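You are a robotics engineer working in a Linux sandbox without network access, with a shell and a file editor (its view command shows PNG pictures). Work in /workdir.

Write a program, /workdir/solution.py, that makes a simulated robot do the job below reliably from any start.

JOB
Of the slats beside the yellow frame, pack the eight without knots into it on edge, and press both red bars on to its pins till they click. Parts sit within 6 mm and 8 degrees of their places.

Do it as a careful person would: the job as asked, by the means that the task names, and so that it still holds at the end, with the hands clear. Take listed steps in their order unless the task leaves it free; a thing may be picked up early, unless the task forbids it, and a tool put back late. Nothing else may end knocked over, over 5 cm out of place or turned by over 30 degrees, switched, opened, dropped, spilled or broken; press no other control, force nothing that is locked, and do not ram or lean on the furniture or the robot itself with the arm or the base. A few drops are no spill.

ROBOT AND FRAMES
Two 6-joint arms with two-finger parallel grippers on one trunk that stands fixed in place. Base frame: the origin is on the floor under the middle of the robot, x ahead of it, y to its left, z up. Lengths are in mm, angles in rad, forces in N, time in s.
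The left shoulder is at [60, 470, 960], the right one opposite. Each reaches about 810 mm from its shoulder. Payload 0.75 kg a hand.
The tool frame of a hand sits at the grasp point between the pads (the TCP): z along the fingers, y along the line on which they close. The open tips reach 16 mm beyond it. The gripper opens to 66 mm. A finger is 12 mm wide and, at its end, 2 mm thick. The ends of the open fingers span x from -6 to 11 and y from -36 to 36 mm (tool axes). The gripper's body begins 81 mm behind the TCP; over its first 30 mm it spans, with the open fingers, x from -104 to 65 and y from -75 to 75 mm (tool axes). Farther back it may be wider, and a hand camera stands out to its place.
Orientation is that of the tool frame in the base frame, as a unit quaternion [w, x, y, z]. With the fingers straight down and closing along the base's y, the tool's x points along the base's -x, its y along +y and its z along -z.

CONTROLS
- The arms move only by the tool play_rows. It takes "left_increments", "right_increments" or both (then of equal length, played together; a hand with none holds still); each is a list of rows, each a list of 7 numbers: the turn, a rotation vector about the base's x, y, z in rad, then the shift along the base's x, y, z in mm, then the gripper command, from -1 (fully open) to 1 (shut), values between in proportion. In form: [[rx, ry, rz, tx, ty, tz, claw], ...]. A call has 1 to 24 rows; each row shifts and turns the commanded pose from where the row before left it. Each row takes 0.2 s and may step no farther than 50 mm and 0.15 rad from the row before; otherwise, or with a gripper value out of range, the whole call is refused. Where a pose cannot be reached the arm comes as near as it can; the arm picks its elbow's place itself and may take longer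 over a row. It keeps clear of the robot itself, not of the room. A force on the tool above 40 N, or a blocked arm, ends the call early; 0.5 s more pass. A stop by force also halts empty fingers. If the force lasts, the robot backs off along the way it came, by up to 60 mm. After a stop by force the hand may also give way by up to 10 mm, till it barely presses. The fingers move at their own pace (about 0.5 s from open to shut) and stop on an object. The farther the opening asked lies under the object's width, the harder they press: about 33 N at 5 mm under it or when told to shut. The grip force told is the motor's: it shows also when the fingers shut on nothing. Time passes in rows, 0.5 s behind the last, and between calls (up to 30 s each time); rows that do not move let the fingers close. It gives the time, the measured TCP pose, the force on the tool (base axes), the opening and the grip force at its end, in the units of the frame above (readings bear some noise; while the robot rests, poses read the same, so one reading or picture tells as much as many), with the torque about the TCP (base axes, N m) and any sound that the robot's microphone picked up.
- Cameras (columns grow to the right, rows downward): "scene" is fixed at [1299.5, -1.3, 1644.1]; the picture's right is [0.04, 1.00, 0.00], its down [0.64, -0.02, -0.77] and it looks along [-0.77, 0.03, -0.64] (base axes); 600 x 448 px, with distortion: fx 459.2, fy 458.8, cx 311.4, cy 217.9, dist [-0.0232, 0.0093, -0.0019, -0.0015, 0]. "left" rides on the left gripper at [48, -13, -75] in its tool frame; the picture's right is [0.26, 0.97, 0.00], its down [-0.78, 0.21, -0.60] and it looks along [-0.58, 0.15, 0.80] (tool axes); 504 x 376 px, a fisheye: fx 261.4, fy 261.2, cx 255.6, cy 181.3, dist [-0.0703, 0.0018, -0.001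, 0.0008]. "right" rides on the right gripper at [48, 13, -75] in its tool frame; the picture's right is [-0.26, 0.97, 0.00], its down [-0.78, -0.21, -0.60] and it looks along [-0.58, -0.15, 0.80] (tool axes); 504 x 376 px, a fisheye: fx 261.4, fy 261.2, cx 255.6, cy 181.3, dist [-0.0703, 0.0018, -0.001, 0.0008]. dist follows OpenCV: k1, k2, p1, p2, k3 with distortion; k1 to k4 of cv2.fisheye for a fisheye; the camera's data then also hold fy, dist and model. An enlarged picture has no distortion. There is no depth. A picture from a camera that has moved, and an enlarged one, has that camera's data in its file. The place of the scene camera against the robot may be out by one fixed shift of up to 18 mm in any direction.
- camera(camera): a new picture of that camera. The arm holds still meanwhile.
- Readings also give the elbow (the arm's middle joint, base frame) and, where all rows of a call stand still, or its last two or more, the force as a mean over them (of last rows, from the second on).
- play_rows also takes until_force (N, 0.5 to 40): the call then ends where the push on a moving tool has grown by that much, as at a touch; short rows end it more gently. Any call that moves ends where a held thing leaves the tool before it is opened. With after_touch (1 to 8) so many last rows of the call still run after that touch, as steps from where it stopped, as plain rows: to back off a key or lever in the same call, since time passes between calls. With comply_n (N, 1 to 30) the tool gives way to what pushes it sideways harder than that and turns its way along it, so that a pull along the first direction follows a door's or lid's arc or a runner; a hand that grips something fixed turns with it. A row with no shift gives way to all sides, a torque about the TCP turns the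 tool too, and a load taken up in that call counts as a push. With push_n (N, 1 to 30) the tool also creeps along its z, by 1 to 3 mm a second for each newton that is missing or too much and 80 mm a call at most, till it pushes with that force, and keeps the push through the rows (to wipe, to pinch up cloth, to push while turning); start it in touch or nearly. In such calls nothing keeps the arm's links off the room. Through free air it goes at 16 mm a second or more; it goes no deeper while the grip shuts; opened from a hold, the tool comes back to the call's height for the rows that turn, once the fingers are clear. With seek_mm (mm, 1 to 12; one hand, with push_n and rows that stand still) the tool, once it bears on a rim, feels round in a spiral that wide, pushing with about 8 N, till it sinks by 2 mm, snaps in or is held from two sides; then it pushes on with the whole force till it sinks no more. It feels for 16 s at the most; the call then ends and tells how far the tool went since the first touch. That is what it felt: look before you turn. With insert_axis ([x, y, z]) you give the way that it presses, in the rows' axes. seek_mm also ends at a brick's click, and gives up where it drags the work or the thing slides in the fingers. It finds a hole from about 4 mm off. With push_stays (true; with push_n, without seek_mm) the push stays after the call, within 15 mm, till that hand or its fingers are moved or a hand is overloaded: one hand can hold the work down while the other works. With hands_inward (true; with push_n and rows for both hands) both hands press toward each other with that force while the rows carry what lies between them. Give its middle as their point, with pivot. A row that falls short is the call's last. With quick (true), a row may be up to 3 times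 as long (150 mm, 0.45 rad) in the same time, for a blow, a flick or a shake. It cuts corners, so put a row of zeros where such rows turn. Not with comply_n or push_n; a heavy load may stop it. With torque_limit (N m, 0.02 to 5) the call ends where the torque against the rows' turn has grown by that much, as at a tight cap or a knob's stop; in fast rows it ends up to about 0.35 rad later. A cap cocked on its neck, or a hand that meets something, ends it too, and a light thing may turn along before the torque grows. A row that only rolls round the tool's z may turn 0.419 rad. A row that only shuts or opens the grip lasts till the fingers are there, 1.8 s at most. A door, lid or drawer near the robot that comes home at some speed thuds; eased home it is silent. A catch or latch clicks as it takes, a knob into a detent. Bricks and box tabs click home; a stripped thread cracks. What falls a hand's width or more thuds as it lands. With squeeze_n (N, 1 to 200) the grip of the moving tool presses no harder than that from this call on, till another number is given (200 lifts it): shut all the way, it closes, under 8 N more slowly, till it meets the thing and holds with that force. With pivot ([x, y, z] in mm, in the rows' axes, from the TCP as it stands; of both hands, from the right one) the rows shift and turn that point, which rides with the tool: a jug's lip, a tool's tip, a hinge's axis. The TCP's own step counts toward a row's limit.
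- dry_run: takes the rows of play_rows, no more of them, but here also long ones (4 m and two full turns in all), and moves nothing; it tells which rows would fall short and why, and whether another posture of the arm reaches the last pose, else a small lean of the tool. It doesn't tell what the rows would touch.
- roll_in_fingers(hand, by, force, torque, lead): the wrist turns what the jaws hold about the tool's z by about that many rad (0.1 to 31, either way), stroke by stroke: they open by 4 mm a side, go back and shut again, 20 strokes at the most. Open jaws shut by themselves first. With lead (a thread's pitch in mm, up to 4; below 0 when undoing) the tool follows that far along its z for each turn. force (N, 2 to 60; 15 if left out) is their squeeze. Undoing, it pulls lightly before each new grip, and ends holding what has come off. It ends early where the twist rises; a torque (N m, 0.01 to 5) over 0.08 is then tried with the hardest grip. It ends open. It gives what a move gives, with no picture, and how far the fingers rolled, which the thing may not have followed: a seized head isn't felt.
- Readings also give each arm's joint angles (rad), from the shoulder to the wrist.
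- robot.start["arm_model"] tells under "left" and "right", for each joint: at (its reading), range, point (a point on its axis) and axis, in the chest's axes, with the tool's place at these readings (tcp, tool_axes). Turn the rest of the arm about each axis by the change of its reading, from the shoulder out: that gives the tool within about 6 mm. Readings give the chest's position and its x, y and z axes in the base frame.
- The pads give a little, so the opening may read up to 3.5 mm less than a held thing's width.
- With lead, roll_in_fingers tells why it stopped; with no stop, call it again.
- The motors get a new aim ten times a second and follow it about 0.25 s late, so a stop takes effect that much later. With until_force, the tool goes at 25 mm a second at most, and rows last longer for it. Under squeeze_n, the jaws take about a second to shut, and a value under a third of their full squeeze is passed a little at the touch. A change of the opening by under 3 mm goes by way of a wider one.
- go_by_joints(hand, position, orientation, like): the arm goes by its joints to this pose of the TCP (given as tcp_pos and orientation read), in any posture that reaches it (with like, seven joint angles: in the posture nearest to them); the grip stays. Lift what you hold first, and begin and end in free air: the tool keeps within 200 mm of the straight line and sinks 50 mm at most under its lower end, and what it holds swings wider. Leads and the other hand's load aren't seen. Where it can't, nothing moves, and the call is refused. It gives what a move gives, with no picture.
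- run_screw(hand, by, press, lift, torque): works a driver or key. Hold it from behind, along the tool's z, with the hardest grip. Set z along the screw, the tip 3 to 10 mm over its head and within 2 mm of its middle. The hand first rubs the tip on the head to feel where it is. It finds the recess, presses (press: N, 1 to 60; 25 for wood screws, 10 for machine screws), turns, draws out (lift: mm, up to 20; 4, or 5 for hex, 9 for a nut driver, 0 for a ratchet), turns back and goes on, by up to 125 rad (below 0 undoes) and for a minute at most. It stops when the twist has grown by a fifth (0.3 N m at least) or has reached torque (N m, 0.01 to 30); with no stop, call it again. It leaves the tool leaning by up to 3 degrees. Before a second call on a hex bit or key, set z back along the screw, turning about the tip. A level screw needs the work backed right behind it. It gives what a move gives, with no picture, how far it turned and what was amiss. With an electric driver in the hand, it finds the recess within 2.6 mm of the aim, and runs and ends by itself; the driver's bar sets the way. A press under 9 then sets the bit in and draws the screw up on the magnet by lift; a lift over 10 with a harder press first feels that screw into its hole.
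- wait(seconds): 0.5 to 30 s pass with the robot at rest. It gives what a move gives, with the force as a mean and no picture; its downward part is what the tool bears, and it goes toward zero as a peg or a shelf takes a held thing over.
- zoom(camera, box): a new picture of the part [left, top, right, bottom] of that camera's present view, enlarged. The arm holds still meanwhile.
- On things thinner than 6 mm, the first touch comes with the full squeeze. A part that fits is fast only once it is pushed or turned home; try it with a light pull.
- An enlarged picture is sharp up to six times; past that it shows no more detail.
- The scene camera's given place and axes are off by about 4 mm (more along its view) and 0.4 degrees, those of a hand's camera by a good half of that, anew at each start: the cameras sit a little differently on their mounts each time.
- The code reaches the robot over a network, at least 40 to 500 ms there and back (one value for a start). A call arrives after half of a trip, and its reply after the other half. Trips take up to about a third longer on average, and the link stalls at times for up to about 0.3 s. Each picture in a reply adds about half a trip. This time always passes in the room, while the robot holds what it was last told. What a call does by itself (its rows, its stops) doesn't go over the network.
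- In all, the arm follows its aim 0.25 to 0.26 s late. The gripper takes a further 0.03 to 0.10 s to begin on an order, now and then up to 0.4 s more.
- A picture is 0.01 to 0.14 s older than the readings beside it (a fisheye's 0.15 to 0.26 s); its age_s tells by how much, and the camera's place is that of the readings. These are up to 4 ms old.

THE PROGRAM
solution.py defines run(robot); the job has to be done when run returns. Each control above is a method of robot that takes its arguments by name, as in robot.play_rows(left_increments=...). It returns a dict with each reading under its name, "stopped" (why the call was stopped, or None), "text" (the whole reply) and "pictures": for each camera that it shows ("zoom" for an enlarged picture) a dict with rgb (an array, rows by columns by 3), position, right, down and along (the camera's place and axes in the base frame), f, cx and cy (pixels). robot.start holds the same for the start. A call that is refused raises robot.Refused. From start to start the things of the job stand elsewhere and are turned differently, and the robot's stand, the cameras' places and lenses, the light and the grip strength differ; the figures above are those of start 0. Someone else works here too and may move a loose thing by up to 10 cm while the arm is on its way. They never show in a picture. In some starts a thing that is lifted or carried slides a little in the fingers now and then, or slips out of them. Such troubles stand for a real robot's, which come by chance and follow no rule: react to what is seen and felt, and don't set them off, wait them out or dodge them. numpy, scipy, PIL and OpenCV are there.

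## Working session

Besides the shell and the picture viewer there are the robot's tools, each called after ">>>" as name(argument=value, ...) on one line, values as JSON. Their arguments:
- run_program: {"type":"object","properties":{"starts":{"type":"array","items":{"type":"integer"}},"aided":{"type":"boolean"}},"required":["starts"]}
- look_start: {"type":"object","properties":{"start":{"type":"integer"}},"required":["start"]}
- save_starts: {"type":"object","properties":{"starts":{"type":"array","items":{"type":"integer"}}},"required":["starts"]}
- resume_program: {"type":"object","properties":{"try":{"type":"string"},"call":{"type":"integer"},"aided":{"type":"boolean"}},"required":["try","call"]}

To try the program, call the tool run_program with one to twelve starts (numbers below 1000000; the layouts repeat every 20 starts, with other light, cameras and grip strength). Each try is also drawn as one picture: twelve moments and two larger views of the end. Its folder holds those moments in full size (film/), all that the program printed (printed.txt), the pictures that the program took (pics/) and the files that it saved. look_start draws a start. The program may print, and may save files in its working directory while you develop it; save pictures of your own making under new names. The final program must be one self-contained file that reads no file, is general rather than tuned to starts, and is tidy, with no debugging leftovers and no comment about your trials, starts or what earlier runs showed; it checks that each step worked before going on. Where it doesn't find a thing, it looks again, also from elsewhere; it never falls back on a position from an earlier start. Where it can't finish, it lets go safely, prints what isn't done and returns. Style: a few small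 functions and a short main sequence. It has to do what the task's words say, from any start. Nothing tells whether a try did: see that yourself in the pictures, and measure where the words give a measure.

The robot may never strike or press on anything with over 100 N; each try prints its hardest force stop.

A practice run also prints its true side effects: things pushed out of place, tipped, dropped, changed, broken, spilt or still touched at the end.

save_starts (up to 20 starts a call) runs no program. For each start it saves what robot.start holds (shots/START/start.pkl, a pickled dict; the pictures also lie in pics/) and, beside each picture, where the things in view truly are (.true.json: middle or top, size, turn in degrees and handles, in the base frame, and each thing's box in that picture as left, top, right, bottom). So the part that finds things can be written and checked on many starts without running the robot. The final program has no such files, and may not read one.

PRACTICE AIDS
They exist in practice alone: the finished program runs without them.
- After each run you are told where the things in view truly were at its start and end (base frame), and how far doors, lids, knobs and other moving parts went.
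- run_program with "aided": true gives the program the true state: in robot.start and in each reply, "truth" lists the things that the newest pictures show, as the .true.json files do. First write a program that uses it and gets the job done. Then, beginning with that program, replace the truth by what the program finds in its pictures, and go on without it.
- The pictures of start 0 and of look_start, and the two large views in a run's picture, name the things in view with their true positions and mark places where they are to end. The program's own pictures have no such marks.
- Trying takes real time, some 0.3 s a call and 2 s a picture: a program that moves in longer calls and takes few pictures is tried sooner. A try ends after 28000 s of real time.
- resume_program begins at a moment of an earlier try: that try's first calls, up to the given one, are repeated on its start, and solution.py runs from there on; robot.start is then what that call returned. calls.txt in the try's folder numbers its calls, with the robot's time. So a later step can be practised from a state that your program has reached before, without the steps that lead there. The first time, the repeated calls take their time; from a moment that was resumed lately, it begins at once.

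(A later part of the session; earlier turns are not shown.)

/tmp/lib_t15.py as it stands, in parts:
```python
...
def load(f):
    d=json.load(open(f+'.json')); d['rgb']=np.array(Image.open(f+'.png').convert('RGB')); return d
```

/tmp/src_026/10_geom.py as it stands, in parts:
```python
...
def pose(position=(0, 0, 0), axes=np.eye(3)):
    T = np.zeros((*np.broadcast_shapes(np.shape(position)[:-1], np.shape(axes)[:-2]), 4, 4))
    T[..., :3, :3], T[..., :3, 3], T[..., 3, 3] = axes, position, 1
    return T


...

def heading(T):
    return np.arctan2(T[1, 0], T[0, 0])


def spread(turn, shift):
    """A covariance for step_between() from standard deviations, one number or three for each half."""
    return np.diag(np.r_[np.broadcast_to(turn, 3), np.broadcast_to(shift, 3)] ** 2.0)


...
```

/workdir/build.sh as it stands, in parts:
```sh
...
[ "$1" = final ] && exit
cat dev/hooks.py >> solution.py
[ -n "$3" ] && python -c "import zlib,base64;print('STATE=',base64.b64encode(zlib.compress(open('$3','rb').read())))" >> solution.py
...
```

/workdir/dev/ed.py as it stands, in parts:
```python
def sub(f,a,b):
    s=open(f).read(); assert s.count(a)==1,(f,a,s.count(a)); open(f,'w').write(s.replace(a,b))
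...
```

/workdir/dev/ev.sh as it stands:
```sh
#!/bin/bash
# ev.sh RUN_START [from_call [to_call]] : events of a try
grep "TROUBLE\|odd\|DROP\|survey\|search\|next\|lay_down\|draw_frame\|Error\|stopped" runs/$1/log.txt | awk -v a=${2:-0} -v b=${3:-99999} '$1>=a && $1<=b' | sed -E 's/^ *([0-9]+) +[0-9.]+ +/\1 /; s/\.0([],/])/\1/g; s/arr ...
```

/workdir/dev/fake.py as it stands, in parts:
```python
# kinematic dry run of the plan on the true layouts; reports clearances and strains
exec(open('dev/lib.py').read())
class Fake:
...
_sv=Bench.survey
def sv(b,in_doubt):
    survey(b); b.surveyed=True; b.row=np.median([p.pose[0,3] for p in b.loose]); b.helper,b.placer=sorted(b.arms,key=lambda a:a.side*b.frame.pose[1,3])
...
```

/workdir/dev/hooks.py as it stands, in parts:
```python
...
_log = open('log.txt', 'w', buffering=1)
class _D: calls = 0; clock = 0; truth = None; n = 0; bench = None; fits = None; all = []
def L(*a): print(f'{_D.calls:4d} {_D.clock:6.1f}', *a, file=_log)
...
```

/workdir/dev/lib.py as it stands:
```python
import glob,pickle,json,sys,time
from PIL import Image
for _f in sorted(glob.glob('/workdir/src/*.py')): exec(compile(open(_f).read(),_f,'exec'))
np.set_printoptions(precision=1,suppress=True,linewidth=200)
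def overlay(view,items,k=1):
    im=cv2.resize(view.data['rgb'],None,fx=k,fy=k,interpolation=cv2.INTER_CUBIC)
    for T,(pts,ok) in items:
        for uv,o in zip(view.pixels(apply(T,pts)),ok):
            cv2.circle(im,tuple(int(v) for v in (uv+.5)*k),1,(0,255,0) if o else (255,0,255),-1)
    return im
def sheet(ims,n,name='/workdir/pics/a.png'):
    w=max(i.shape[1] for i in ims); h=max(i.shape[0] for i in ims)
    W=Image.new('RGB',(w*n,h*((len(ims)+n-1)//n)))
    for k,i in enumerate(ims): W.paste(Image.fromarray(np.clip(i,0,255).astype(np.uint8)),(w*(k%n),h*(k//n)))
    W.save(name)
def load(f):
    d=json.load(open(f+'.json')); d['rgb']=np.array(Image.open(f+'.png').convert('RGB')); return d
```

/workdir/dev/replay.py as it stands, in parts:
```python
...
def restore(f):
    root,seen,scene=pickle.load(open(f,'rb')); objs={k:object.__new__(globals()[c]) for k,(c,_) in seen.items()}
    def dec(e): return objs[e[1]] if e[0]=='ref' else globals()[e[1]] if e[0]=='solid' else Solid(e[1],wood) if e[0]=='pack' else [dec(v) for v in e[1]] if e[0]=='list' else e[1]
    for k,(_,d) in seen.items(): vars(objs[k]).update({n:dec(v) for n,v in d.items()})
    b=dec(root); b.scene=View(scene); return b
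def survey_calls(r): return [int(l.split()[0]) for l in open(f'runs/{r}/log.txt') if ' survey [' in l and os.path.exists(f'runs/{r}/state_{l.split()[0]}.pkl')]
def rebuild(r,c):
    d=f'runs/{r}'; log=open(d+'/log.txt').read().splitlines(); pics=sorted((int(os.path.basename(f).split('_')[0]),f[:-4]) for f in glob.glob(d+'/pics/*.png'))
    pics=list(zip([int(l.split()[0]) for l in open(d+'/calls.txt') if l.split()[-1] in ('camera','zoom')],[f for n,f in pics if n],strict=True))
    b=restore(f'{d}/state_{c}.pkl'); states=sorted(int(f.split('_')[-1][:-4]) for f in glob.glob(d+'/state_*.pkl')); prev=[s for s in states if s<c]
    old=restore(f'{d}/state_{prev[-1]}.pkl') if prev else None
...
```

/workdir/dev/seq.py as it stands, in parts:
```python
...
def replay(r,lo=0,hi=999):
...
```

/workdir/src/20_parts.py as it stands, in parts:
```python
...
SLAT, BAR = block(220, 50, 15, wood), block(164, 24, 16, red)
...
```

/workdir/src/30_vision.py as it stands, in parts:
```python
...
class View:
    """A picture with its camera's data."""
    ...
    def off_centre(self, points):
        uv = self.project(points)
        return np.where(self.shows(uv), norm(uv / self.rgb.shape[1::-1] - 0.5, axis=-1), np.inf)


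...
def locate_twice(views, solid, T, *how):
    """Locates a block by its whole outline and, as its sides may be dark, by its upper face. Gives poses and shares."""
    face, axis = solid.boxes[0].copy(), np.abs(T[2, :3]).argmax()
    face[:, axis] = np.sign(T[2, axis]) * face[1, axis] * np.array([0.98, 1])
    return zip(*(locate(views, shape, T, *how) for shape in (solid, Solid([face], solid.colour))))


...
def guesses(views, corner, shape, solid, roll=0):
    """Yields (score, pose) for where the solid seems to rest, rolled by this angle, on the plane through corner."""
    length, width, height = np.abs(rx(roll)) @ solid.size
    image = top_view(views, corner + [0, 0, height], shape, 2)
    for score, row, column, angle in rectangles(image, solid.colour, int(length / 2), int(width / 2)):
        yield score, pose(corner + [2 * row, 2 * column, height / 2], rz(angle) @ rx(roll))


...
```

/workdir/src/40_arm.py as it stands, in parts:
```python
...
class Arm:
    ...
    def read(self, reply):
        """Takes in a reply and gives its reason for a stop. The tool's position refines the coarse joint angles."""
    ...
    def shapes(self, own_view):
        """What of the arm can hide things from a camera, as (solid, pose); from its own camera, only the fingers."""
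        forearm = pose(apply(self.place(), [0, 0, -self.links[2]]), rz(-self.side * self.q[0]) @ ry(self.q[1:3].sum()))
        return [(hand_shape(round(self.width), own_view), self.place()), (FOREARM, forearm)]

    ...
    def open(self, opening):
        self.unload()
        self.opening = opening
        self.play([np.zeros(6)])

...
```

```bash
cd /workdir; python - <<'E'
exec(open('dev/ed.py').read())
sub('src/10_geom.py', '''def heading(T):
    return np.arctan2(T[1, 0], T[0, 0])


''', '')
sub('dev/hooks.py', "class _D:", "def heading(T): return np.arctan2(T[1, 0], T[0, 0])\nclass _D:")
open('dev/lib.py','a').write("\ndef heading(T): return np.arctan2(T[1, 0], T[0, 0])\n")
E
awk 'length>120{print FILENAME": "FNR": "length}' src/*.py; ./build.sh dev; sed -i 's/^def sv(b,in_doubt)/def sv(b,failures)/' dev/fake.py; timeout 300 python dev/fake.py 3 | cut -c1-400; python - <<'E' | cut -c1-200
import sys; sys.argv=['x']; __name__='m'
exec(open('/workdir/dev/seq.py').read())
print(replay('026_start218',100,106))
E
rm -rf /tmp/src_027; cp -r src /tmp/src_027
```

```text
3 1043 68 strain=-0.42@hand_over1.travel q2=0.87@tuck_in7.travel hf=11.88@close_up4.move edge=-83.85@press_on8.move high=-174.82@park0.travel hh=22.31@hand_over0.move hl=36.99@hand_over4.travel meet 122 228 [('drag', 0, array([-20., 100.]), 6)]
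   rooms 8.4 12.5 14.4 15.6
026_start218 100 press_on   l ok fits3 124/126 63/79 cam[ 0.1  0.   0.   0.1 -0.2  0. ] part[-0.1  0.  -0.  -0.   0.   0. ] mount[-0.2 -0.3 -0.   2.3 -0.9 -2. ]
026_start218 101 pick       r ok fits1 108/114 0/0 cam[-0.2 -0.1  0.2  1.4  0.  -0.8] part[-0.  -0.  -0.2  0.6  0.4  0.1] mount[-0.3  0.1 -0.5  0.4  1.  -1.7]
026_start218 102 pick       r ok fits1 98/104 0/0 cam[-0.1  0.  -0.   0.1  0.2 -0.4] part[-0.  -0.   0.  -0.   0.   0.1] mount[-0.3  0.1 -0.5  0.4  1.  -1.7]
026_start218 103 pick       r ok fits1 89/93 0/0 cam[-0.2  0.1 -0.2  0.   0.4  0.2] part[-0.  -0.   0.1 -0.   0.  -0.1] mount[-0.3  0.  -0.5  0.5  0.9 -1.7]
026_start218 104 pick       r ok fits1 109/115 0/0 cam[-0.1 -0.   0.2  0.7  0.4 -0.1] part[-0.  -0.  -0.2  0.2  0.3  0. ] mount[-0.3  0.  -0.5  0.5  0.9 -1.7]
026_start218 105 pick       r ok fits1 98/104 0/0 cam[-0.1  0.  -0.1 -0.1  0.6 -0.1] part[-0.  -0.   0.1 -0.2  0.1  0. ] mount[-0.4 -0.  -0.5  0.6  0.8 -1.6]
026_start218 106 pick       r ok fits1 89/93 0/0 cam[-0.1  0.1  0.1  0.1  0.1  0.2] part[-0.   0.  -0.1  0.   0.  -0.1] mount[-0.4 -0.  -0.5  0.6  0.8 -1.6]
```

>>> run_program(starts=[214,201,205,206,207,208,210,211,213,215,216,219])

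```text
start 214: the program ran to its end; ended at 1638 s after 785 calls; force stops 0; side effects: none; picture: runs/027_start214/film.png
truly, at the start (base frame, mm): pack frame middle [553.0, 90.0, 840.0], turned -92.0 degrees; clean short slat middle [590.0, 228.0, 807.0], turned -8.0 degrees; clean short slat middle [516.0, 320.0, 807.0], turned -2.0 degrees; clean short slat middle [518.0, 478.0, 807.0], turned 0.0 degrees; clean short slat middle [524.0, 549.0, 807.0], turned -2.0 degrees; clean short slat middle [490.0, -55.0, 807.0], turned -3.0 degrees; clean short slat middle [509.0, -214.0, 807.0], turned -6.0 degrees; clean short slat middle [504.0, -301.0, 807.0], turned -3.0 degrees; clean short slat middle [514.0, -377.0, 807.0], turned 0.0 degrees; keeper bar middle [458.0, 650.0, 808.0], turned -13.0 degrees; keeper bar middle [501.0, -518.0, 808.0], turned 147.0 degrees; knotty short slat middle [503.0, -130.0, 807.0], turned 1.0 degrees; meter on key middle [678.0, -170.0, 825.0], slid to -0.0 (shut 0.0, open 2.0); knotty short slat middle [503.0, 392.0, 807.0], turned 0.0 degrees; rubber stamp middle [680.0, -260.0, 839.0], turned -82.0 degrees; moisture meter middle [710.0, -170.0, 813.0], turned -90.0 degrees
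truly, at the end (base frame, mm): pack frame middle [506.0, 160.0, 840.0], turned -85.0 degrees; clean short slat middle [512.0, 106.0, 841.0], turned -175.0 degrees; clean short slat middle [509.0, 121.0, 841.0], turned -175.0 degrees; clean short slat middle [508.0, 151.0, 841.0], turned 5.0 degrees; clean short slat middle [506.0, 166.0, 841.0], turned -175.0 degrees; clean short slat middle [508.0, 136.0, 841.0], turned 5.0 degrees; clean short slat middle [505.0, 181.0, 841.0], turned 5.0 degrees; clean short slat middle [503.0, 195.0, 841.0], turned 5.0 degrees; clean short slat middle [502.0, 211.0, 841.0], turned 5.0 degrees; keeper bar middle [574.0, 166.0, 875.0], turned -85.0 degrees; keeper bar middle [438.0, 154.0, 875.0], turned -85.0 degrees; knotty short slat middle [503.0, 392.0, 807.0], turned 0.0 degrees; knotty short slat middle [503.0, -130.0, 807.0], turned 1.0 degrees
truly, parts that move: meter on key slides from 0 (shut) to 2 (open) mm: -0 at the start, -0 to -0 on the way, -0 at the end
a part is not where it was expected

start 201: the program ran to its end; ended at 1656 s after 742 calls; force stops 0; side effects: none; picture: runs/027_start201/film.png
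truly, at the start (base frame, mm): pack frame middle [460.0, 77.0, 840.0], turned -89.0 degrees; clean short slat middle [444.0, 223.0, 807.0], turned 6.0 degrees; clean short slat middle [437.0, 313.0, 807.0], turned 2.0 degrees; clean short slat middle [426.0, 474.0, 807.0], turned 1.0 degrees; clean short slat middle [434.0, 541.0, 807.0], turned 0.0 degrees; clean short slat middle [424.0, -49.0, 807.0], turned -2.0 degrees; clean short slat middle [416.0, -207.0, 807.0], turned 6.0 degrees; clean short slat middle [402.0, -292.0, 807.0], turned -3.0 degrees; clean short slat middle [382.0, -387.0, 807.0], turned 5.0 degrees; keeper bar middle [453.0, 623.0, 808.0], turned 171.0 degrees; keeper bar middle [365.0, -473.0, 808.0], turned -163.0 degrees; knotty short slat middle [403.0, -130.0, 807.0], turned 1.0 degrees; knotty short slat middle [403.0, 392.0, 807.0], turned 0.0 degrees; meter on key middle [578.0, -170.0, 825.0], slid to -0.0 (shut 0.0, open 2.0); rubber stamp middle [580.0, -260.0, 839.0], turned -82.0 degrees; moisture meter middle [610.0, -170.0, 813.0], turned -90.0 degrees
truly, at the end (base frame, mm): pack frame middle [450.0, 175.0, 840.0], turned -80.0 degrees; clean short slat middle [460.0, 121.0, 841.0], turned 10.0 degrees; clean short slat middle [459.0, 136.0, 841.0], turned 10.0 degrees; clean short slat middle [453.0, 165.0, 841.0], turned 10.0 degrees; clean short slat middle [450.0, 180.0, 841.0], turned 10.0 degrees; clean short slat middle [456.0, 151.0, 841.0], turned 10.0 degrees; clean short slat middle [447.0, 195.0, 841.0], turned 11.0 degrees; clean short slat middle [445.0, 210.0, 841.0], turned 11.0 degrees; clean short slat middle [440.0, 227.0, 841.0], turned 11.0 degrees; keeper bar middle [517.0, 187.0, 875.0],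 turned 100.0 degrees; keeper bar middle [384.0, 162.0, 875.0], turned 100.0 degrees; knotty short slat middle [403.0, 392.0, 807.0], turned 0.0 degrees; knotty short slat middle [403.0, -130.0, 807.0], turned 1.0 degrees; wood crumb middle [584.0, 462.0, 802.0], turned -68.0 degrees; rubber stamp middle [580.0, -260.0, 839.0], turned -82.0 degrees; wood crumb middle [604.0, 406.0, 802.0], turned 63.0 degrees
truly, parts that move: meter on key slides from 0 (shut) to 2 (open) mm: -0 at the start, -0 to -0 on the way, -0 at the end
a part is not where it was expected

start 205: the program ran to its end; ended at 1580 s after 757 calls; force stops 0; side effects: none; picture: runs/027_start205/film.png
truly, at the start (base frame, mm): pack frame middle [529.0, 79.0, 840.0], turned -87.0 degrees; clean short slat middle [513.0, 228.0, 807.0], turned -1.0 degrees; clean short slat middle [509.0, 310.0, 807.0], turned 4.0 degrees; clean short slat middle [490.0, 463.0, 807.0], turned 2.0 degrees; clean short slat middle [484.0, 553.0, 807.0], turned 5.0 degrees; clean short slat middle [505.0, -48.0, 807.0], turned 0.0 degrees; clean short slat middle [512.0, -224.0, 807.0], turned -1.0 degrees; clean short slat middle [518.0, -297.0, 807.0], turned -2.0 degrees; clean short slat middle [502.0, -376.0, 807.0], turned 0.0 degrees; keeper bar middle [470.0, 647.0, 808.0], turned -19.0 degrees; keeper bar middle [550.0, -509.0, 808.0], turned -123.0 degrees; knotty short slat middle [503.0, -130.0, 807.0], turned 1.0 degrees; knotty short slat middle [503.0, 392.0, 807.0], turned 0.0 degrees; meter on key middle [678.0, -170.0, 825.0], slid to -0.0 (shut 0.0, open 2.0); rubber stamp middle [680.0, -260.0, 839.0], turned -82.0 degrees
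truly, at the end (base frame, mm): pack frame middle [483.0, 170.0, 840.0], turned -86.0 degrees; clean short slat middle [487.0, 116.0, 841.0], turned -176.0 degrees; clean short slat middle [486.0, 131.0, 841.0], turned -176.0 degrees; clean short slat middle [483.0, 161.0, 841.0], turned 4.0 degrees; clean short slat middle [481.0, 176.0, 841.0], turned 4.0 degrees; clean short slat middle [483.0, 146.0, 841.0], turned 4.0 degrees; clean short slat middle [481.0, 191.0, 841.0], turned 4.0 degrees; clean short slat middle [481.0, 206.0, 841.0], turned 4.0 degrees; clean short slat middle [479.0, 221.0, 841.0], turned 4.0 degrees; keeper bar middle [551.0, 175.0, 875.0], turned -86.0 degrees; keeper bar middle [415.0, 166.0, 875.0], turned -86.0 degrees; knotty short slat middle [503.0, 392.0, 807.0], turned 0.0 degrees; knotty short slat middle [503.0, -130.0, 807.0], turned 1.0 degrees
truly, parts that move: meter on key slides from 0 (shut) to 2 (open) mm: -0 at the start, -0 to -0 on the way, -0 at the end
a part is not where it was expected

start 206: the program ran to its end; ended at 2352 s after 911 calls; force stops 0; side effects: none; picture: runs/027_start206/film.png
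truly, at the start (base frame, mm): pack frame middle [545.0, 90.0, 840.0], turned -100.0 degrees; clean short slat middle [505.0, 228.0, 807.0], turned 0.0 degrees; clean short slat middle [479.0, 321.0, 807.0], turned -1.0 degrees; clean short slat middle [524.0, 471.0, 807.0], turned 8.0 degrees; clean short slat middle [526.0, 558.0, 807.0], turned 0.0 degrees; clean short slat middle [530.0, -58.0, 807.0], turned -2.0 degrees; clean short slat middle [485.0, -206.0, 807.0], turned 3.0 degrees; clean short slat middle [507.0, -282.0, 807.0], turned -2.0 degrees; clean short slat middle [519.0, -378.0, 807.0], turned -5.0 degrees; keeper bar middle [489.0, 645.0, 808.0], turned 0.0 degrees; keeper bar middle [470.0, -475.0, 808.0], turned 24.0 degrees; knotty short slat middle [503.0, -130.0, 807.0], turned 1.0 degrees; meter on key middle [678.0, -170.0, 825.0], slid to -0.0 (shut 0.0, open 2.0); rubber stamp middle [680.0, -260.0, 839.0], turned -82.0 degrees; knotty short slat middle [503.0, 392.0, 807.0], turned 0.0 degrees; moisture meter middle [710.0, -170.0, 813.0], turned -90.0 degrees
truly, at the end (base frame, mm): pack frame middle [511.0, 94.0, 840.0], turned -87.0 degrees; clean short slat middle [513.0, 55.0, 841.0], turned -177.0 degrees; clean short slat middle [513.0, 85.0, 841.0], turned -177.0 degrees; clean short slat middle [510.0, 115.0, 841.0], turned 3.0 degrees; clean short slat middle [510.0, 130.0, 841.0], turned 3.0 degrees; clean short slat middle [513.0, 70.0, 841.0], turned 3.0 degrees; clean short slat middle [511.0, 100.0, 841.0], turned 3.0 degrees; clean short slat middle [514.0, 40.0, 841.0], turned -177.0 degrees; clean short slat middle [511.0, 145.0, 841.0], turned -177.0 degrees; keeper bar middle [579.0, 97.0, 875.0], turned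 -87.0 degrees; keeper bar middle [443.0, 91.0, 875.0], turned -88.0 degrees; knotty short slat middle [503.0, 392.0, 807.0], turned 0.0 degrees; knotty short slat middle [503.0, -130.0, 807.0], turned 1.0 degrees
truly, parts that move: meter on key slides from 0 (shut) to 2 (open) mm: -0 at the start, -0 to -0 on the way, -0 at the end
a part is not where it was expected
a part slipped out of the right hand

start 207: the program ran to its end; ended at 1928 s after 822 calls; force stops 0; side effects: none; picture: runs/027_start207/film.png
truly, at the start (base frame, mm): pack frame middle [525.0, 101.0, 840.0], turned -90.0 degrees; clean short slat middle [538.0, 227.0, 807.0], turned -1.0 degrees; clean short slat middle [483.0, 305.0, 807.0], turned 2.0 degrees; clean short slat middle [520.0, 486.0, 807.0], turned 0.0 degrees; clean short slat middle [488.0, 557.0, 807.0], turned -2.0 degrees; clean short slat middle [592.0, -42.0, 807.0], turned -6.0 degrees; clean short slat middle [491.0, -226.0, 807.0], turned 0.0 degrees; clean short slat middle [505.0, -294.0, 807.0], turned 1.0 degrees; clean short slat middle [494.0, -366.0, 807.0], turned 1.0 degrees; keeper bar middle [470.0, 654.0, 808.0], turned -14.0 degrees; keeper bar middle [497.0, -496.0, 808.0], turned -26.0 degrees; knotty short slat middle [503.0, -130.0, 807.0], turned 1.0 degrees; meter on key middle [678.0, -170.0, 825.0], slid to -0.0 (shut 0.0, open 2.0); rubber stamp middle [680.0, -260.0, 839.0], turned -82.0 degrees
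truly, at the end (base frame, mm): pack frame middle [480.0, 171.0, 840.0], turned -88.0 degrees; clean short slat middle [481.0, 117.0, 841.0], turned -178.0 degrees; clean short slat middle [481.0, 132.0, 841.0], turned 2.0 degrees; clean short slat middle [479.0, 162.0, 841.0], turned 2.0 degrees; clean short slat middle [480.0, 177.0, 841.0], turned -178.0 degrees; clean short slat middle [480.0, 147.0, 841.0], turned 2.0 degrees; clean short slat middle [479.0, 192.0, 841.0], turned 2.0 degrees; clean short slat middle [478.0, 207.0, 841.0], turned 2.0 degrees; clean short slat middle [476.0, 225.0, 841.0], turned 1.0 degrees; keeper bar middle [548.0, 173.0, 875.0], turned -88.0 degrees; keeper bar middle [412.0, 169.0, 875.0], turned 92.0 degrees; knotty short slat middle [504.0, 392.0, 807.0], turned 0.0 degrees; knotty short slat middle [503.0, -130.0, 807.0], turned 1.0 degrees
truly, parts that move: meter on key slides from 0 (shut) to 2 (open) mm: -0 at the start, -0 to -0 on the way, -0 at the end
a part slipped out of the right hand

start 208: the program ran to its end; ended at 1676 s after 762 calls; force stops 0; side effects: none; picture: runs/027_start208/film.png
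truly, at the start (base frame, mm): pack frame middle [387.0, 82.0, 840.0], turned -92.0 degrees; clean short slat middle [421.0, 219.0, 807.0], turned 178.0 degrees; clean short slat middle [509.0, 321.0, 807.0], turned 1.0 degrees; clean short slat middle [377.0, 486.0, 807.0], turned 2.0 degrees; clean short slat middle [403.0, 566.0, 807.0], turned -4.0 degrees; clean short slat middle [377.0, -61.0, 807.0], turned 1.0 degrees; clean short slat middle [381.0, -199.0, 807.0], turned 180.0 degrees; clean short slat middle [421.0, -286.0, 807.0], turned -1.0 degrees; clean short slat middle [386.0, -373.0, 807.0], turned 1.0 degrees; keeper bar middle [361.0, 662.0, 808.0], turned 180.0 degrees; keeper bar middle [369.0, -504.0, 808.0], turned -1.0 degrees; knotty short slat middle [403.0, 392.0, 807.0], turned 0.0 degrees; knotty short slat middle [403.0, -130.0, 807.0], turned 1.0 degrees; wood crumb middle [604.0, 406.0, 802.0], turned 63.0 degrees; wood crumb middle [584.0, 462.0, 802.0], turned -68.0 degrees; wood crumb middle [622.0, 440.0, 802.0], turned -65.0 degrees
truly, at the end (base frame, mm): pack frame middle [387.0, 82.0, 840.0], turned -92.0 degrees; clean short slat middle [385.0, 28.0, 841.0], turned 178.0 degrees; clean short slat middle [386.0, 58.0, 841.0], turned -2.0 degrees; clean short slat middle [388.0, 88.0, 841.0], turned -2.0 degrees; clean short slat middle [388.0, 118.0, 841.0], turned -2.0 degrees; clean short slat middle [384.0, 43.0, 841.0], turned -2.0 degrees; clean short slat middle [386.0, 73.0, 841.0], turned 178.0 degrees; clean short slat middle [389.0, 103.0, 841.0], turned -2.0 degrees; clean short slat middle [391.0, 134.0, 841.0], turned -2.0 degrees; keeper bar middle [455.0, 79.0, 875.0], turned -92.0 degrees; keeper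 bar middle [319.0, 85.0, 875.0], turned -93.0 degrees; knotty short slat middle [403.0, 392.0, 807.0], turned 0.0 degrees; knotty short slat middle [403.0, -130.0, 807.0], turned 1.0 degrees; wood crumb middle [584.0, 462.0, 802.0], turned -68.0 degrees; rubber stamp middle [580.0, -260.0, 839.0], turned -82.0 degrees; wood crumb middle [604.0, 406.0, 802.0], turned 63.0 degrees
truly, parts that move: meter on key slides from 0 (shut) to 2 (open) mm: -0 at the start, -0 to -0 on the way, -0 at the end
a part is not where it was expected

start 210: the program ran to its end; ended at 1527 s after 790 calls; force stops 0; side effects: none; picture: runs/027_start210/film.png
truly, at the start (base frame, mm): pack frame middle [610.0, 93.0, 840.0], turned -94.0 degrees; clean short slat middle [582.0, 238.0, 807.0], turned -2.0 degrees; clean short slat middle [540.0, 317.0, 807.0], turned 1.0 degrees; clean short slat middle [534.0, 458.0, 807.0], turned 0.0 degrees; clean short slat middle [559.0, 540.0, 807.0], turned -3.0 degrees; clean short slat middle [546.0, -54.0, 807.0], turned -4.0 degrees; clean short slat middle [559.0, -216.0, 807.0], turned 5.0 degrees; clean short slat middle [555.0, -294.0, 807.0], turned 1.0 degrees; clean short slat middle [556.0, -385.0, 807.0], turned -1.0 degrees; keeper bar middle [595.0, 659.0, 808.0], turned -20.0 degrees; keeper bar middle [510.0, -468.0, 808.0], turned -165.0 degrees; knotty short slat middle [553.0, -130.0, 807.0], turned 1.0 degrees; knotty short slat middle [554.0, 392.0, 807.0], turned 0.0 degrees
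truly, at the end (base frame, mm): pack frame middle [548.0, 164.0, 840.0], turned -87.0 degrees; clean short slat middle [554.0, 110.0, 841.0], turned -176.0 degrees; clean short slat middle [552.0, 125.0, 841.0], turned -176.0 degrees; clean short slat middle [549.0, 155.0, 841.0], turned 4.0 degrees; clean short slat middle [549.0, 170.0, 841.0], turned -176.0 degrees; clean short slat middle [551.0, 140.0, 841.0], turned 4.0 degrees; clean short slat middle [549.0, 185.0, 841.0], turned 4.0 degrees; clean short slat middle [547.0, 200.0, 841.0], turned 4.0 degrees; clean short slat middle [545.0, 217.0, 841.0], turned 3.0 degrees; keeper bar middle [615.0, 168.0, 875.0], turned -87.0 degrees; keeper bar middle [480.0, 160.0, 875.0], turned -87.0 degrees; knotty short slat middle [554.0, 392.0, 807.0], turned 0.0 degrees
truly, parts that move: meter on key slides from 0 (shut) to 2 (open) mm: -0 at the start, -0 to -0 on the way, -0 at the end
a part slipped out of the right hand

start 211: the program ran to its end; ended at 1854 s after 809 calls; force stops 0; side effects: none; picture: runs/027_start211/film.png
truly, at the start (base frame, mm): pack frame middle [558.0, -13.0, 840.0], turned -90.0 degrees; clean short slat middle [590.0, 135.0, 807.0], turned -1.0 degrees; clean short slat middle [627.0, 218.0, 807.0], turned 2.0 degrees; clean short slat middle [576.0, 358.0, 807.0], turned 1.0 degrees; clean short slat middle [535.0, 449.0, 807.0], turned -1.0 degrees; clean short slat middle [596.0, -150.0, 807.0], turned 3.0 degrees; clean short slat middle [548.0, -317.0, 807.0], turned 4.0 degrees; clean short slat middle [547.0, -395.0, 807.0], turned -3.0 degrees; clean short slat middle [536.0, -471.0, 807.0], turned 0.0 degrees; keeper bar middle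 [506.0, 541.0, 808.0], turned -7.0 degrees; keeper bar middle [510.0, -601.0, 808.0], turned 66.0 degrees; knotty short slat middle [553.0, 292.0, 807.0], turned 0.0 degrees; knotty short slat middle [553.0, -230.0, 807.0], turned 1.0 degrees
truly, at the end (base frame, mm): pack frame middle [531.0, -75.0, 840.0], turned -96.0 degrees; clean short slat middle [536.0, -51.0, 841.0], turned -6.0 degrees; clean short slat middle [533.0, -81.0, 841.0], turned -6.0 degrees; clean short slat middle [528.0, -111.0, 841.0], turned 174.0 degrees; clean short slat middle [525.0, -126.0, 841.0], turned -6.0 degrees; clean short slat middle [538.0, -21.0, 841.0], turned -6.0 degrees; clean short slat middle [538.0, -36.0, 841.0], turned 174.0 degrees; clean short slat middle [533.0, -66.0, 841.0], turned 174.0 degrees; clean short slat middle [532.0, -96.0, 841.0], turned -6.0 degrees; keeper bar middle [464.0, -68.0, 875.0], turned -96.0 degrees; keeper bar middle [598.0, -83.0, 875.0], turned 84.0 degrees; knotty short slat middle [553.0, 292.0, 807.0], turned 0.0 degrees; knotty short slat middle [553.0, -230.0, 807.0], turned 1.0 degrees
truly, parts that move: meter on key slides from 0 (shut) to 2 (open) mm: -0 at the start, -0 to -0 on the way, -0 at the end
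a part is not where it was expected
a part slipped out of the left hand

start 213: the program ran to its end; ended at 1731 s after 795 calls; force stops 0; side effects: none; picture: runs/027_start213/film.png
truly, at the start (base frame, mm): pack frame middle [543.0, 0.0, 840.0], turned -89.0 degrees; clean short slat middle [486.0, 124.0, 807.0], turned -1.0 degrees; clean short slat middle [521.0, 211.0, 807.0], turned 5.0 degrees; clean short slat middle [497.0, 375.0, 807.0], turned -3.0 degrees; clean short slat middle [490.0, 461.0, 807.0], turned 1.0 degrees; clean short slat middle [496.0, -144.0, 807.0], turned -8.0 degrees; clean short slat middle [520.0, -314.0, 807.0], turned -1.0 degrees; clean short slat middle [507.0, -389.0, 807.0], turned -4.0 degrees; clean short slat middle [516.0, -480.0, 807.0], turned -2.0 degrees; keeper bar middle [461.0, 572.0, 808.0], turned 21.0 degrees; keeper bar middle [499.0, -558.0, 808.0], turned 164.0 degrees; knotty short slat middle [503.0, 292.0, 807.0], turned 0.0 degrees; knotty short slat middle [503.0, -230.0, 807.0], turned 1.0 degrees
truly, at the end (base frame, mm): pack frame middle [497.0, 71.0, 840.0], turned -86.0 degrees; clean short slat middle [502.0, 16.0, 841.0], turned 4.0 degrees; clean short slat middle [501.0, 31.0, 841.0], turned -176.0 degrees; clean short slat middle [498.0, 61.0, 841.0], turned 4.0 degrees; clean short slat middle [498.0, 77.0, 841.0], turned 3.0 degrees; clean short slat middle [501.0, 46.0, 841.0], turned 4.0 degrees; clean short slat middle [497.0, 92.0, 841.0], turned 3.0 degrees; clean short slat middle [496.0, 107.0, 841.0], turned 3.0 degrees; clean short slat middle [495.0, 125.0, 841.0], turned 3.0 degrees; keeper bar middle [565.0, 75.0, 875.0], turned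 94.0 degrees; keeper bar middle [429.0, 66.0, 875.0], turned 94.0 degrees; knotty short slat middle [503.0, 292.0, 807.0], turned 0.0 degrees; knotty short slat middle [503.0, -230.0, 807.0], turned 1.0 degrees
truly, parts that move: meter on key slides from 0 (shut) to 2 (open) mm: -0 at the start, -0 to -0 on the way, -0 at the end
a part is not where it was expected

start 215: the program ran to its end; ended at 1595 s after 736 calls; force stops 0; side effects: none; picture: runs/027_start215/film.png
truly, at the start (base frame, mm): pack frame middle [447.0, 38.0, 840.0], turned -88.0 degrees; clean short slat middle [490.0, 180.0, 807.0], turned -6.0 degrees; clean short slat middle [512.0, 265.0, 807.0], turned 4.0 degrees; clean short slat middle [487.0, 429.0, 807.0], turned -4.0 degrees; clean short slat middle [471.0, 515.0, 807.0], turned 3.0 degrees; clean short slat middle [474.0, -106.0, 807.0], turned 4.0 degrees; clean short slat middle [430.0, -266.0, 807.0], turned -5.0 degrees; clean short slat middle [427.0, -346.0, 807.0], turned -1.0 degrees; clean short slat middle [454.0, -433.0, 807.0], turned -5.0 degrees; keeper bar middle [451.0, 611.0, 808.0], turned 8.0 degrees; keeper bar middle [435.0, -546.0, 808.0], turned 28.0 degrees; knotty short slat middle [453.0, -180.0, 807.0], turned 1.0 degrees; rubber stamp middle [630.0, -310.0, 839.0], turned -82.0 degrees; meter on key middle [628.0, -220.0, 825.0], slid to -0.0 (shut 0.0, open 2.0); moisture meter middle [660.0, -220.0, 813.0], turned -90.0 degrees; ink pad middle [670.0, -420.0, 808.0], turned -90.0 degrees
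truly, at the end (base frame, mm): pack frame middle [447.0, 37.0, 840.0], turned -88.0 degrees; clean short slat middle [451.0, -17.0, 841.0], turned 2.0 degrees; clean short slat middle [450.0, 13.0, 841.0], turned 2.0 degrees; clean short slat middle [449.0, 43.0, 841.0], turned 2.0 degrees; clean short slat middle [447.0, 73.0, 841.0], turned 2.0 degrees; clean short slat middle [449.0, -2.0, 841.0], turned -178.0 degrees; clean short slat middle [448.0, 28.0, 841.0], turned 2.0 degrees; clean short slat middle [448.0, 58.0, 841.0], turned 2.0 degrees; clean short slat middle [447.0, 89.0, 841.0], turned 2.0 degrees; keeper bar middle [515.0, 40.0, 875.0], turned 92.0 degrees; keeper bar middle [379.0, 35.0, 875.0], turned -88.0 degrees; knotty short slat middle [453.0, 342.0, 807.0], turned 0.0 degrees; knotty short slat middle [453.0, -180.0, 807.0], turned 1.0 degrees; rubber stamp middle [630.0, -310.0, 839.0], turned -82.0 degrees
truly, parts that move: meter on key slides from 0 (shut) to 2 (open) mm: -0 at the start, -0 to -0 on the way, -0 at the end

start 216: the program ran to its end; ended at 1592 s after 723 calls; force stops 0; side effects: none; picture: runs/027_start216/film.png
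truly, at the start (base frame, mm): pack frame middle [546.0, -60.0, 840.0], turned -96.0 degrees; clean short slat middle [584.0, 78.0, 807.0], turned -2.0 degrees; clean short slat middle [535.0, 173.0, 807.0], turned -2.0 degrees; clean short slat middle [488.0, 336.0, 807.0], turned 0.0 degrees; clean short slat middle [518.0, 418.0, 807.0], turned 1.0 degrees; clean short slat middle [486.0, -211.0, 807.0], turned -1.0 degrees; clean short slat middle [479.0, -356.0, 807.0], turned 0.0 degrees; clean short slat middle [486.0, -431.0, 807.0], turned 1.0 degrees; clean short slat middle [502.0, -507.0, 807.0], turned -4.0 degrees; keeper bar middle [501.0, 490.0, 808.0], turned 2.0 degrees; keeper bar middle [500.0, -627.0, 808.0], turned 50.0 degrees; knotty short slat middle [503.0, -280.0, 807.0], turned 1.0 degrees; blue-marked slat middle [764.0, 518.0, 807.0], turned -67.0 degrees
truly, at the end (base frame, mm): pack frame middle [483.0, -133.0, 840.0], turned -99.0 degrees; clean short slat middle [487.0, -109.0, 841.0], turned -9.0 degrees; clean short slat middle [481.0, -139.0, 841.0], turned -9.0 degrees; clean short slat middle [478.0, -169.0, 841.0], turned -9.0 degrees; clean short slat middle [474.0, -184.0, 841.0], turned -9.0 degrees; clean short slat middle [492.0, -79.0, 841.0], turned 171.0 degrees; clean short slat middle [490.0, -94.0, 841.0], turned -9.0 degrees; clean short slat middle [486.0, -124.0, 841.0], turned -9.0 degrees; clean short slat middle [482.0, -154.0, 841.0], turned -9.0 degrees; keeper bar middle [416.0, -123.0, 875.0], turned 81.0 degrees; keeper bar middle [550.0, -144.0, 875.0], turned 81.0 degrees; knotty short slat middle [503.0, -280.0, 807.0], turned 1.0 degrees; knotty short slat middle [503.0, 242.0, 807.0], turned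 0.0 degrees
truly, parts that move: meter on key slides from 0 (shut) to 2 (open) mm: -0 at the start, -0 to -0 on the way, -0 at the end

start 219: the program ran to its end; ended at 1484 s after 730 calls; force stops 0; side effects: none; picture: runs/027_start219/film.png
truly, at the start (base frame, mm): pack frame middle [517.0, 90.0, 840.0], turned -91.0 degrees; clean short slat middle [490.0, 220.0, 807.0], turned -5.0 degrees; clean short slat middle [586.0, 315.0, 807.0], turned -3.0 degrees; clean short slat middle [484.0, 474.0, 807.0], turned -5.0 degrees; clean short slat middle [477.0, 571.0, 807.0], turned 1.0 degrees; clean short slat middle [490.0, -47.0, 807.0], turned 1.0 degrees; clean short slat middle [486.0, -222.0, 807.0], turned -1.0 degrees; clean short slat middle [500.0, -297.0, 807.0], turned 3.0 degrees; clean short slat middle [502.0, -376.0, 807.0], turned 0.0 degrees; keeper bar middle [526.0, 644.0, 808.0], turned -169.0 degrees; keeper bar middle [524.0, -469.0, 808.0], turned -30.0 degrees; knotty short slat middle [503.0, -130.0, 807.0], turned 1.0 degrees; meter on key middle [678.0, -170.0, 825.0], slid to -0.0 (shut 0.0, open 2.0); rubber stamp middle [680.0, -260.0, 839.0], turned -82.0 degrees; knotty short slat middle [503.0, 392.0, 807.0], turned 0.0 degrees; moisture meter middle [710.0, -170.0, 813.0], turned -90.0 degrees
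truly, at the end (base frame, mm): pack frame middle [471.0, 182.0, 840.0], turned -90.0 degrees; clean short slat middle [472.0, 127.0, 841.0], turned -180.0 degrees; clean short slat middle [471.0, 142.0, 841.0], turned -180.0 degrees; clean short slat middle [472.0, 172.0, 841.0], turned 0.0 degrees; clean short slat middle [472.0, 187.0, 841.0], turned 0.0 degrees; clean short slat middle [472.0, 157.0, 841.0], turned 0.0 degrees; clean short slat middle [471.0, 202.0, 841.0], turned 0.0 degrees; clean short slat middle [471.0, 217.0, 841.0], turned 0.0 degrees; clean short slat middle [471.0, 234.0, 841.0], turned 1.0 degrees; keeper bar middle [539.0, 182.0, 875.0], turned 90.0 degrees; keeper bar middle [403.0, 181.0, 875.0], turned 90.0 degrees; knotty short slat middle [503.0, 392.0, 807.0], turned 0.0 degrees; knotty short slat middle [503.0, -130.0, 807.0], turned 1.0 degrees
truly, parts that move: meter on key slides from 0 (shut) to 2 (open) mm: -0 at the start, -0 to -0 on the way, -0 at the end
```

```bash
cd /workdir; diff -r src /tmp/src_027 && echo same; for s in 214 201 205 206 207 208 210 211 213; do echo "--- $s"; dev/ev.sh 027_start$s | grep -A2 "TROUBLE" | grep -v "^--"; grep -B1 "TROUBLE" runs/027_start$s/log.txt | grep look | cut -c1-110; done; grep -c "try3" runs/027_start*/log.txt | tr '\n' ' '
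```

```text
same
--- 214
605 TROUBLE pick a part is not where it was expected
626 survey [1, 2, 2] [496.6 167.1 813.5] 4.7
626 next slat [ 481.8 -311.4 820.8] -9 0 
 605 1278.2 look088 pick try0/4 r 0/86 2/137 ends 0/64 cam [ 0.  -0.   0.1  0.   0.2  0. ] slat[0. 0. 0. 0. 0.
--- 201
--- 205
42 TROUBLE pick a part is not where it was expected
63 survey [8, 2, 2] [513.3 86.9 803.1] 3.1
63 next slat [432.7 209.6 810.6] -2 0 
  42  132.4 look007 pick try0/4 l 119/133 1/154 ends 18/75 cam [ 0.6 -0.3  0.9 -1.  10.4 -0.2] slat[0. 0. 0. 0
--- 206
63 TROUBLE pick a part is not where it was expected
s-278:36 88 survey [7, 2, 2] [552.2 93.3 805.5] -10.7
88 next slat [ 512.6 -277.7 818.2] -3 3 
838 TROUBLE pick a part slipped out of the right hand
859 survey [0, 2, 1] [517.3 97.7 805. ] 2.1
859 next bar [ 468.5 -474.3 813.3] 24 0 
  63  247.4 look009 pick try0/4 r 61/82 36/63 ends 13/52 cam [ 0.  -0.2 -0.1 -0.3  0.   0.4] slat[0. 0. 0. 0. 
--- 207
554 TROUBLE hand_over a part slipped out of the right hand
575 survey [2, 2, 2] [466.6 173.2 801. ] 1.9
575 next slat [ 485.5 -290.3 808.3] -8 0 
--- 208
590 TROUBLE pick a part is not where it was expected
610 survey [1, 2, 2] [388.4 87.2 800.2] -2.3
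610 next slat [ 388.7 -431.1 807.7] 0 0 
 590 1317.3 look086 pick try0/4 r 0/86 0/134 ends 0/84 cam [0. 0. 0. 0. 0. 0.] slat[0. 0. 0. 0. 0. 0.]
--- 210
716 TROUBLE hand_over a part slipped out of the right hand
737 survey [0, 2, 1] [551.9 158.2 805. ] 3.5
737 next bar [ 506.9 -475.7 813.1] 15 0 
--- 211
46 TROUBLE pick a part is not where it was expected
67 survey [8, 2, 2] [551.3 -7.9 810.9] -0.7
67 next slat [ 676.9 -164.5 818.6] 4 0 
648 TROUBLE pick a part slipped out of the left hand
669 survey [1, 2, 2] [524.1 -70.4 811. ] -6.2
669 next slat [531.3 456.7 818.6] -1 0 
  46  140.2 look008 pick try0/4 r 4/86 0/182 ends 0/84 cam [ 0.  -0.  -0.1 -0.2  1.9  0.3] slat[0. 0. 0. 0. 0.
--- 213
46 TROUBLE pick a part is not where it was expected
67 survey [8, 2, 2] [535.2 8.9 799.6] 1.0
67 next slat [549.7 138.7 807.1] -1 0 
  46  143.8 look008 pick try0/4 l 0/87 48/159 ends 4/70 cam [-0.   0.  -0.3  0.4 -1.  -0. ] slat[0. 0. 0. 0. 0
runs/027_start201/log.txt:1 runs/027_start205/log.txt:0 runs/027_start206/log.txt:0 runs/027_start207/log.txt:0 runs/027_start208/log.txt:0 runs/027_start210/log.txt:0 runs/027_start211/log.txt:1 runs/027_start213/log.txt:0 runs/027_start214/log.txt:0 runs/027_start215/log.txt:0 runs/027_start216/log.txt:0 runs/027_start219/log.txt:0 
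```

```bash
cd /workdir; dev/ev.sh 027_start206; echo; grep -h "try[123]" runs/027_start*/log.txt | cut -c1-200
```

```text
s0:8 s-130:30 50 survey [7, 2, 2] [552.1 93.2 805.3] -10.7
50 next slat [ 513.2 -276.8 819.9] -3 11 
63 TROUBLE pick a part is not where it was expected
s-278:36 88 survey [7, 2, 2] [552.2 93.3 805.5] -10.7
88 next slat [ 512.6 -277.7 818.2] -3 3 
104 == draw_frame_near 0 [-40. 0.] 11
109 look013 draw_frame_near l 334/361 697/783 ends 120/120 cam [ 0.1 0.1 0.1 0.7 -0.7 0.8] frame[-0.1 0. 0. -0. -0. -0.1]
121 look014 draw_frame_near l 311/324 448/505 ends 96/102 cam [ 0.2 -0. -1.4 -4.1 -3.9 0.3] frame[-0.1 0.1 1.3 5.7 4.4 -0.4]
178 next slat [514.9 230.3 812.5] 0 0 
267 next slat [535. -54.9 812.9] -3 0 
336 next slat [491.9 322.8 812.6] -2 0 
422 next slat [ 490.5 -202.2 815.8] 3 3 
s104:0 s-26:0 s234:2 s-156:0 s364:5 s-286:10 s494:7 536 survey [3, 2, 2] [517.7 97.6 804.9] 2.1
536 next slat [538.9 470.1 812.6] 7 0 
625 next slat [540.4 558.1 809.8] -1 1 
709 next slat [ 517.5 -375.7 813.1] -5 0 
786 next bar [509.4 642.1 812.8] 0 0 
825 next bar [ 466.5 -473.8 813.2] 24 0 
838 REPLY play_rows ['stopped in row 6 (right hand): the held thing left the tool; the commanded pose ']
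838 TROUBLE pick a part slipped out of the right hand
859 survey [0, 2, 1] [517.3 97.7 805. ] 2.1
859 next bar [ 468.5 -474.3 813.3] 24 0 

  74  214.9 look011 hand_over try3/4 r 150/157 68/75 161/173 ends 121/139 cam [ -1.8   0.2   2.3  -0.2 -14.5  -3.8] slat[ 0.  -0.4  0.7  0.   0.1 -0.6]
 460 1087.5 look068 pick try2/3 r 74/78 113/158 ends 66/72 cam [-0.2  0.2 -0.2  0.6  1.9  1.6] slat[ 0.  -0.1  0.3 -1.  -2.3 -2.6]
 540 1576.1 look066 pick try1/3 l 126/129 85/176 ends 67/89 cam [ 0.1 -0.  -0.1 -3.7  5.4  1.9] slat[-0.  -0.   0.  -3.7  3.4 -2.2]
 790 2102.6 look102 pick try2/3 l 196/208 91/152 ends 99/130 cam [-0.2  0.1 -0.1  5.  -6.7  1.5] bar[-0.  -0.  -0.2 -4.6  2.9 -2.2]
 151  385.5 look021 pick try1/3 l 121/130 93/154 ends 61/88 cam [-0.1  0.1 -0.1 -1.4  2.5 -1.8] slat[ 0.  -0.1  0.1  2.5 -2.   1.7]
 474 1151.6 look067 pick try2/3 r 70/80 243/262 ends 84/105 cam [-0.2  0.3  0.   1.7 -0.8  2.8] slat[ 0.  -0.1 -0.  -2.8  0.3 -3.1]
 649 1563.0 look090 pick try2/3 r 76/85 226/244 ends 62/87 cam [ 0.1  0.2 -0.   1.6  0.8  2.2] slat[-0.  -0.   0.  -2.5 -0.5 -3.2]
 441  994.8 look063 pick try2/3 r 83/90 103/144 ends 64/73 cam [ 0.1  0.1 -0.   1.7  3.7  3. ] slat[ 0.  -0.1  0.1 -2.1 -2.8 -2.7]
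 511 1173.6 look071 hand_over try3/4 l 131/143 66/73 150/153 ends 97/117 cam [-0.3  7.4  0.1 24.2  6.7 21.8] slat[-0.5 -7.4 -0.1  0.3  0.1  6.6]
 672 1487.2 look094 tuck_in try1/3 l 84/86 128/142 27/37 201/222 65/72 87/119 ends 51/54 55/58 38/41 cam [ 0.4  0.9  0.1 -2.6  0.6  1.1] slat[-0.9 -0.1  0.4  1.4 -0.   1.9] frame[-0.   0.  -0.1  0.   
 520 1170.8 look077 pick try2/3 l 83/86 111/174 ends 60/86 cam [ 0.2  0.3  0.4  0.2 -2.8  2.7] slat[-0.  -0.  -0.5 -2.2  2.4 -2.1]
  42  126.6 look007 pick try2/3 l 71/79 142/148 ends 73/82 cam [ 0.1  0.3  0.2 -0.6  0.9  0.1] slat[-0.  -0.1 -0.1 -1.5  0.9 -1.6]
 374  783.5 look055 pick try1/3 l 111/128 98/142 ends 64/74 cam [-0.  -0.1  0.1 -2.8  2.9  1.9] slat[-0.  -0.1 -0.1 -2.1  2.9 -2.6]
```

```bash
cd /workdir; head -8 runs/027_start201/log.txt | cut -c1-130; cat > dev/t32.py <<'E'
exec(open('dev/replay.py').read())
import sys
r=sys.argv[1]; c=survey_calls(r)[0]; d=f'runs/{r}'
pics=sorted((int(os.path.basename(f).split('_')[0]),f[:-4]) for f in glob.glob(d+'/pics/*.png'))
names=[f for n,f in pics if n]
i=max(k for k,f in enumerate(names[:14]) if f.endswith(('left','right')))+2
b=restore(f'{d}/state_{c}.pkl'); print(b.gains)
zs=[View(load(f),b.gains['scene']) for f in names[i:i+6]]
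W=np.vstack([np.hstack([cv2.resize(z.rgb,(600,448)) for z in zs[k:k+3]]) for k in (0,3)]).astype(np.uint8)
from PIL import Image
Image.fromarray(W).save('/tmp/m.png')
centre=b.frame.pose[:3,3]*[1,0,1]; b.loose=[]
for solid in SLAT,BAR:
    for s,T in guesses(zs,centre+[-300,-800,0],(280,800),solid):
        if not -120<T[0,3]-b.row<220: continue
        v=min(zs,key=lambda v:v.off_centre(T[:3,3]))
        poses,shares=locate_twice([v],solid,T,spread([0.002,0.002,0.05],[5,5,1]),6,shapes(b.built))
        print(int(s),T[:3,3].round(),np.round(shares,2),[p[:3,3].round(1) for p in poses])
E
python dev/t32.py 027_start206
```

```text
  11   34.5 look001 calibrate try0/4 l 90/324 101/523 ends 13/137 cam [ -1.5   1.1  -0.7 -53.7 -16.7  17.7] frame[0. 0. 0. 0. 0. 0
  12   45.1   open l 66.0 [-0.2 -0.1  0.1  1.4 -1.4  0.4]
  14   48.3   open r 66.0 [ 0.2  0.1 -0.1 -1.3  0.  -1.2]
  26   82.2 look002 calibrate l 334/371 512/528 ends 127/130 cam [ -3.3  -2.9   0.6 -14.   -9.6   2.9] frame[ 0.  -0.   0.   0.2  
  29   90.1 look003 calibrate l 566/616 514/528 ends 197/200 cam [-0.1 -0.3 -0.  -1.9  1.8 -2.1] frame[ 0.  -0.   0.   0.1  0.1  0
  32   96.9 look004 calibrate l 439/471 500/517 ends 121/124 cam [ 0.1  0.   0.2 -0.3 -0.6 -1.5] frame[-0.  -0.  -0.   0.1  0.2  0
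  38  117.6 look005 calibrate r 366/417 513/527 ends 120/123 cam [ 0.1 -0.4  1.6 -2.  -1.3 -2.3] frame[-0. -0.  0.  0.  0.  0.]
  41  124.7 look006 calibrate r 531/586 512/527 ends 156/159 cam [ 0.  -0.1 -0.1 -0.7  0.7  0.5] frame[-0. -0.  0.  0.  0.  0.]
{'scene': array([1. , 1. , 1.1]), 'right': array([1., 1., 1.]), 'left': array([1., 1., 1.])}
41 [ 488. -202.  813.] [1. 1.] [array([ 486.2, -202.6,  812.8]), array([ 487.1, -202.2,  813.2])]
41 [546. 556. 813.] [0.6 0.8] [array([542.9, 556.5, 812.7]), array([545.3, 555.6, 812.5])]
37 [540. 470. 813.] [0.7 1. ] [array([538.4, 470.9, 812.6]), array([538.8, 470.2, 812.4])]
37 [516. 230. 813.] [0.9 1. ] [array([514.6, 230.2, 812.5]), array([514.8, 230.4, 812.4])]
36 [ 506. -126.  813.] [0.7 0.6] [array([ 505.6, -128.2,  812.7]), array([ 505.6, -125.2,  812.7])]
36 [494. 324. 813.] [0.9 1. ] [array([490.8, 323.3, 812.6]), array([491.4, 322.9, 812.4])]
35 [ 508. -278.  813.] [0.9 1. ] [array([ 506.7, -279.8,  812.5]), array([ 507.1, -279.5,  812.7])]
35 [518. 392. 813.] [0.5 0.7] [array([517.2, 392.8, 812.7]), array([517.3, 390.8, 812.6])]
34 [ 518. -374.  813.] [1. 1.] [array([ 516.8, -376.2,  812.7]), array([ 517.5, -375.7,  813.1])]
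33 [536. -54. 813.] [1. 1.] [array([534.7, -54.9, 813. ]), array([534.8, -54.9, 812.8])]
7 [ 570. -652.  813.] [0. 0.] [array([ 569.2, -652. ,  812.8]), array([ 570.7, -651.8,  812.8])]
6 [ 554. -614.  813.] [0.  0.5] [array([ 554.1, -614. ,  812.8]), array([ 554.9, -615.1,  812.8])]
36 [ 468. -472.  813.] [1. 1.] [array([ 466.6, -473.8,  813.7]), array([ 466.9, -473.6,  813.6])]
35 [510. 642. 813.] [0.8 0.9] [array([508.3, 642.1, 813.1]), array([510. , 641.7, 813.2])]
6 [ 700. -382.  813.] [0.1 0.4] [array([ 703. , -378.2,  813.1]), array([ 705. , -378.8,  813. ])]
5 [ 678. -356.  813.] [0.  0.1] [array([ 677.9, -356.1,  813.3]), array([ 678.2, -356. ,  813.3])]
```

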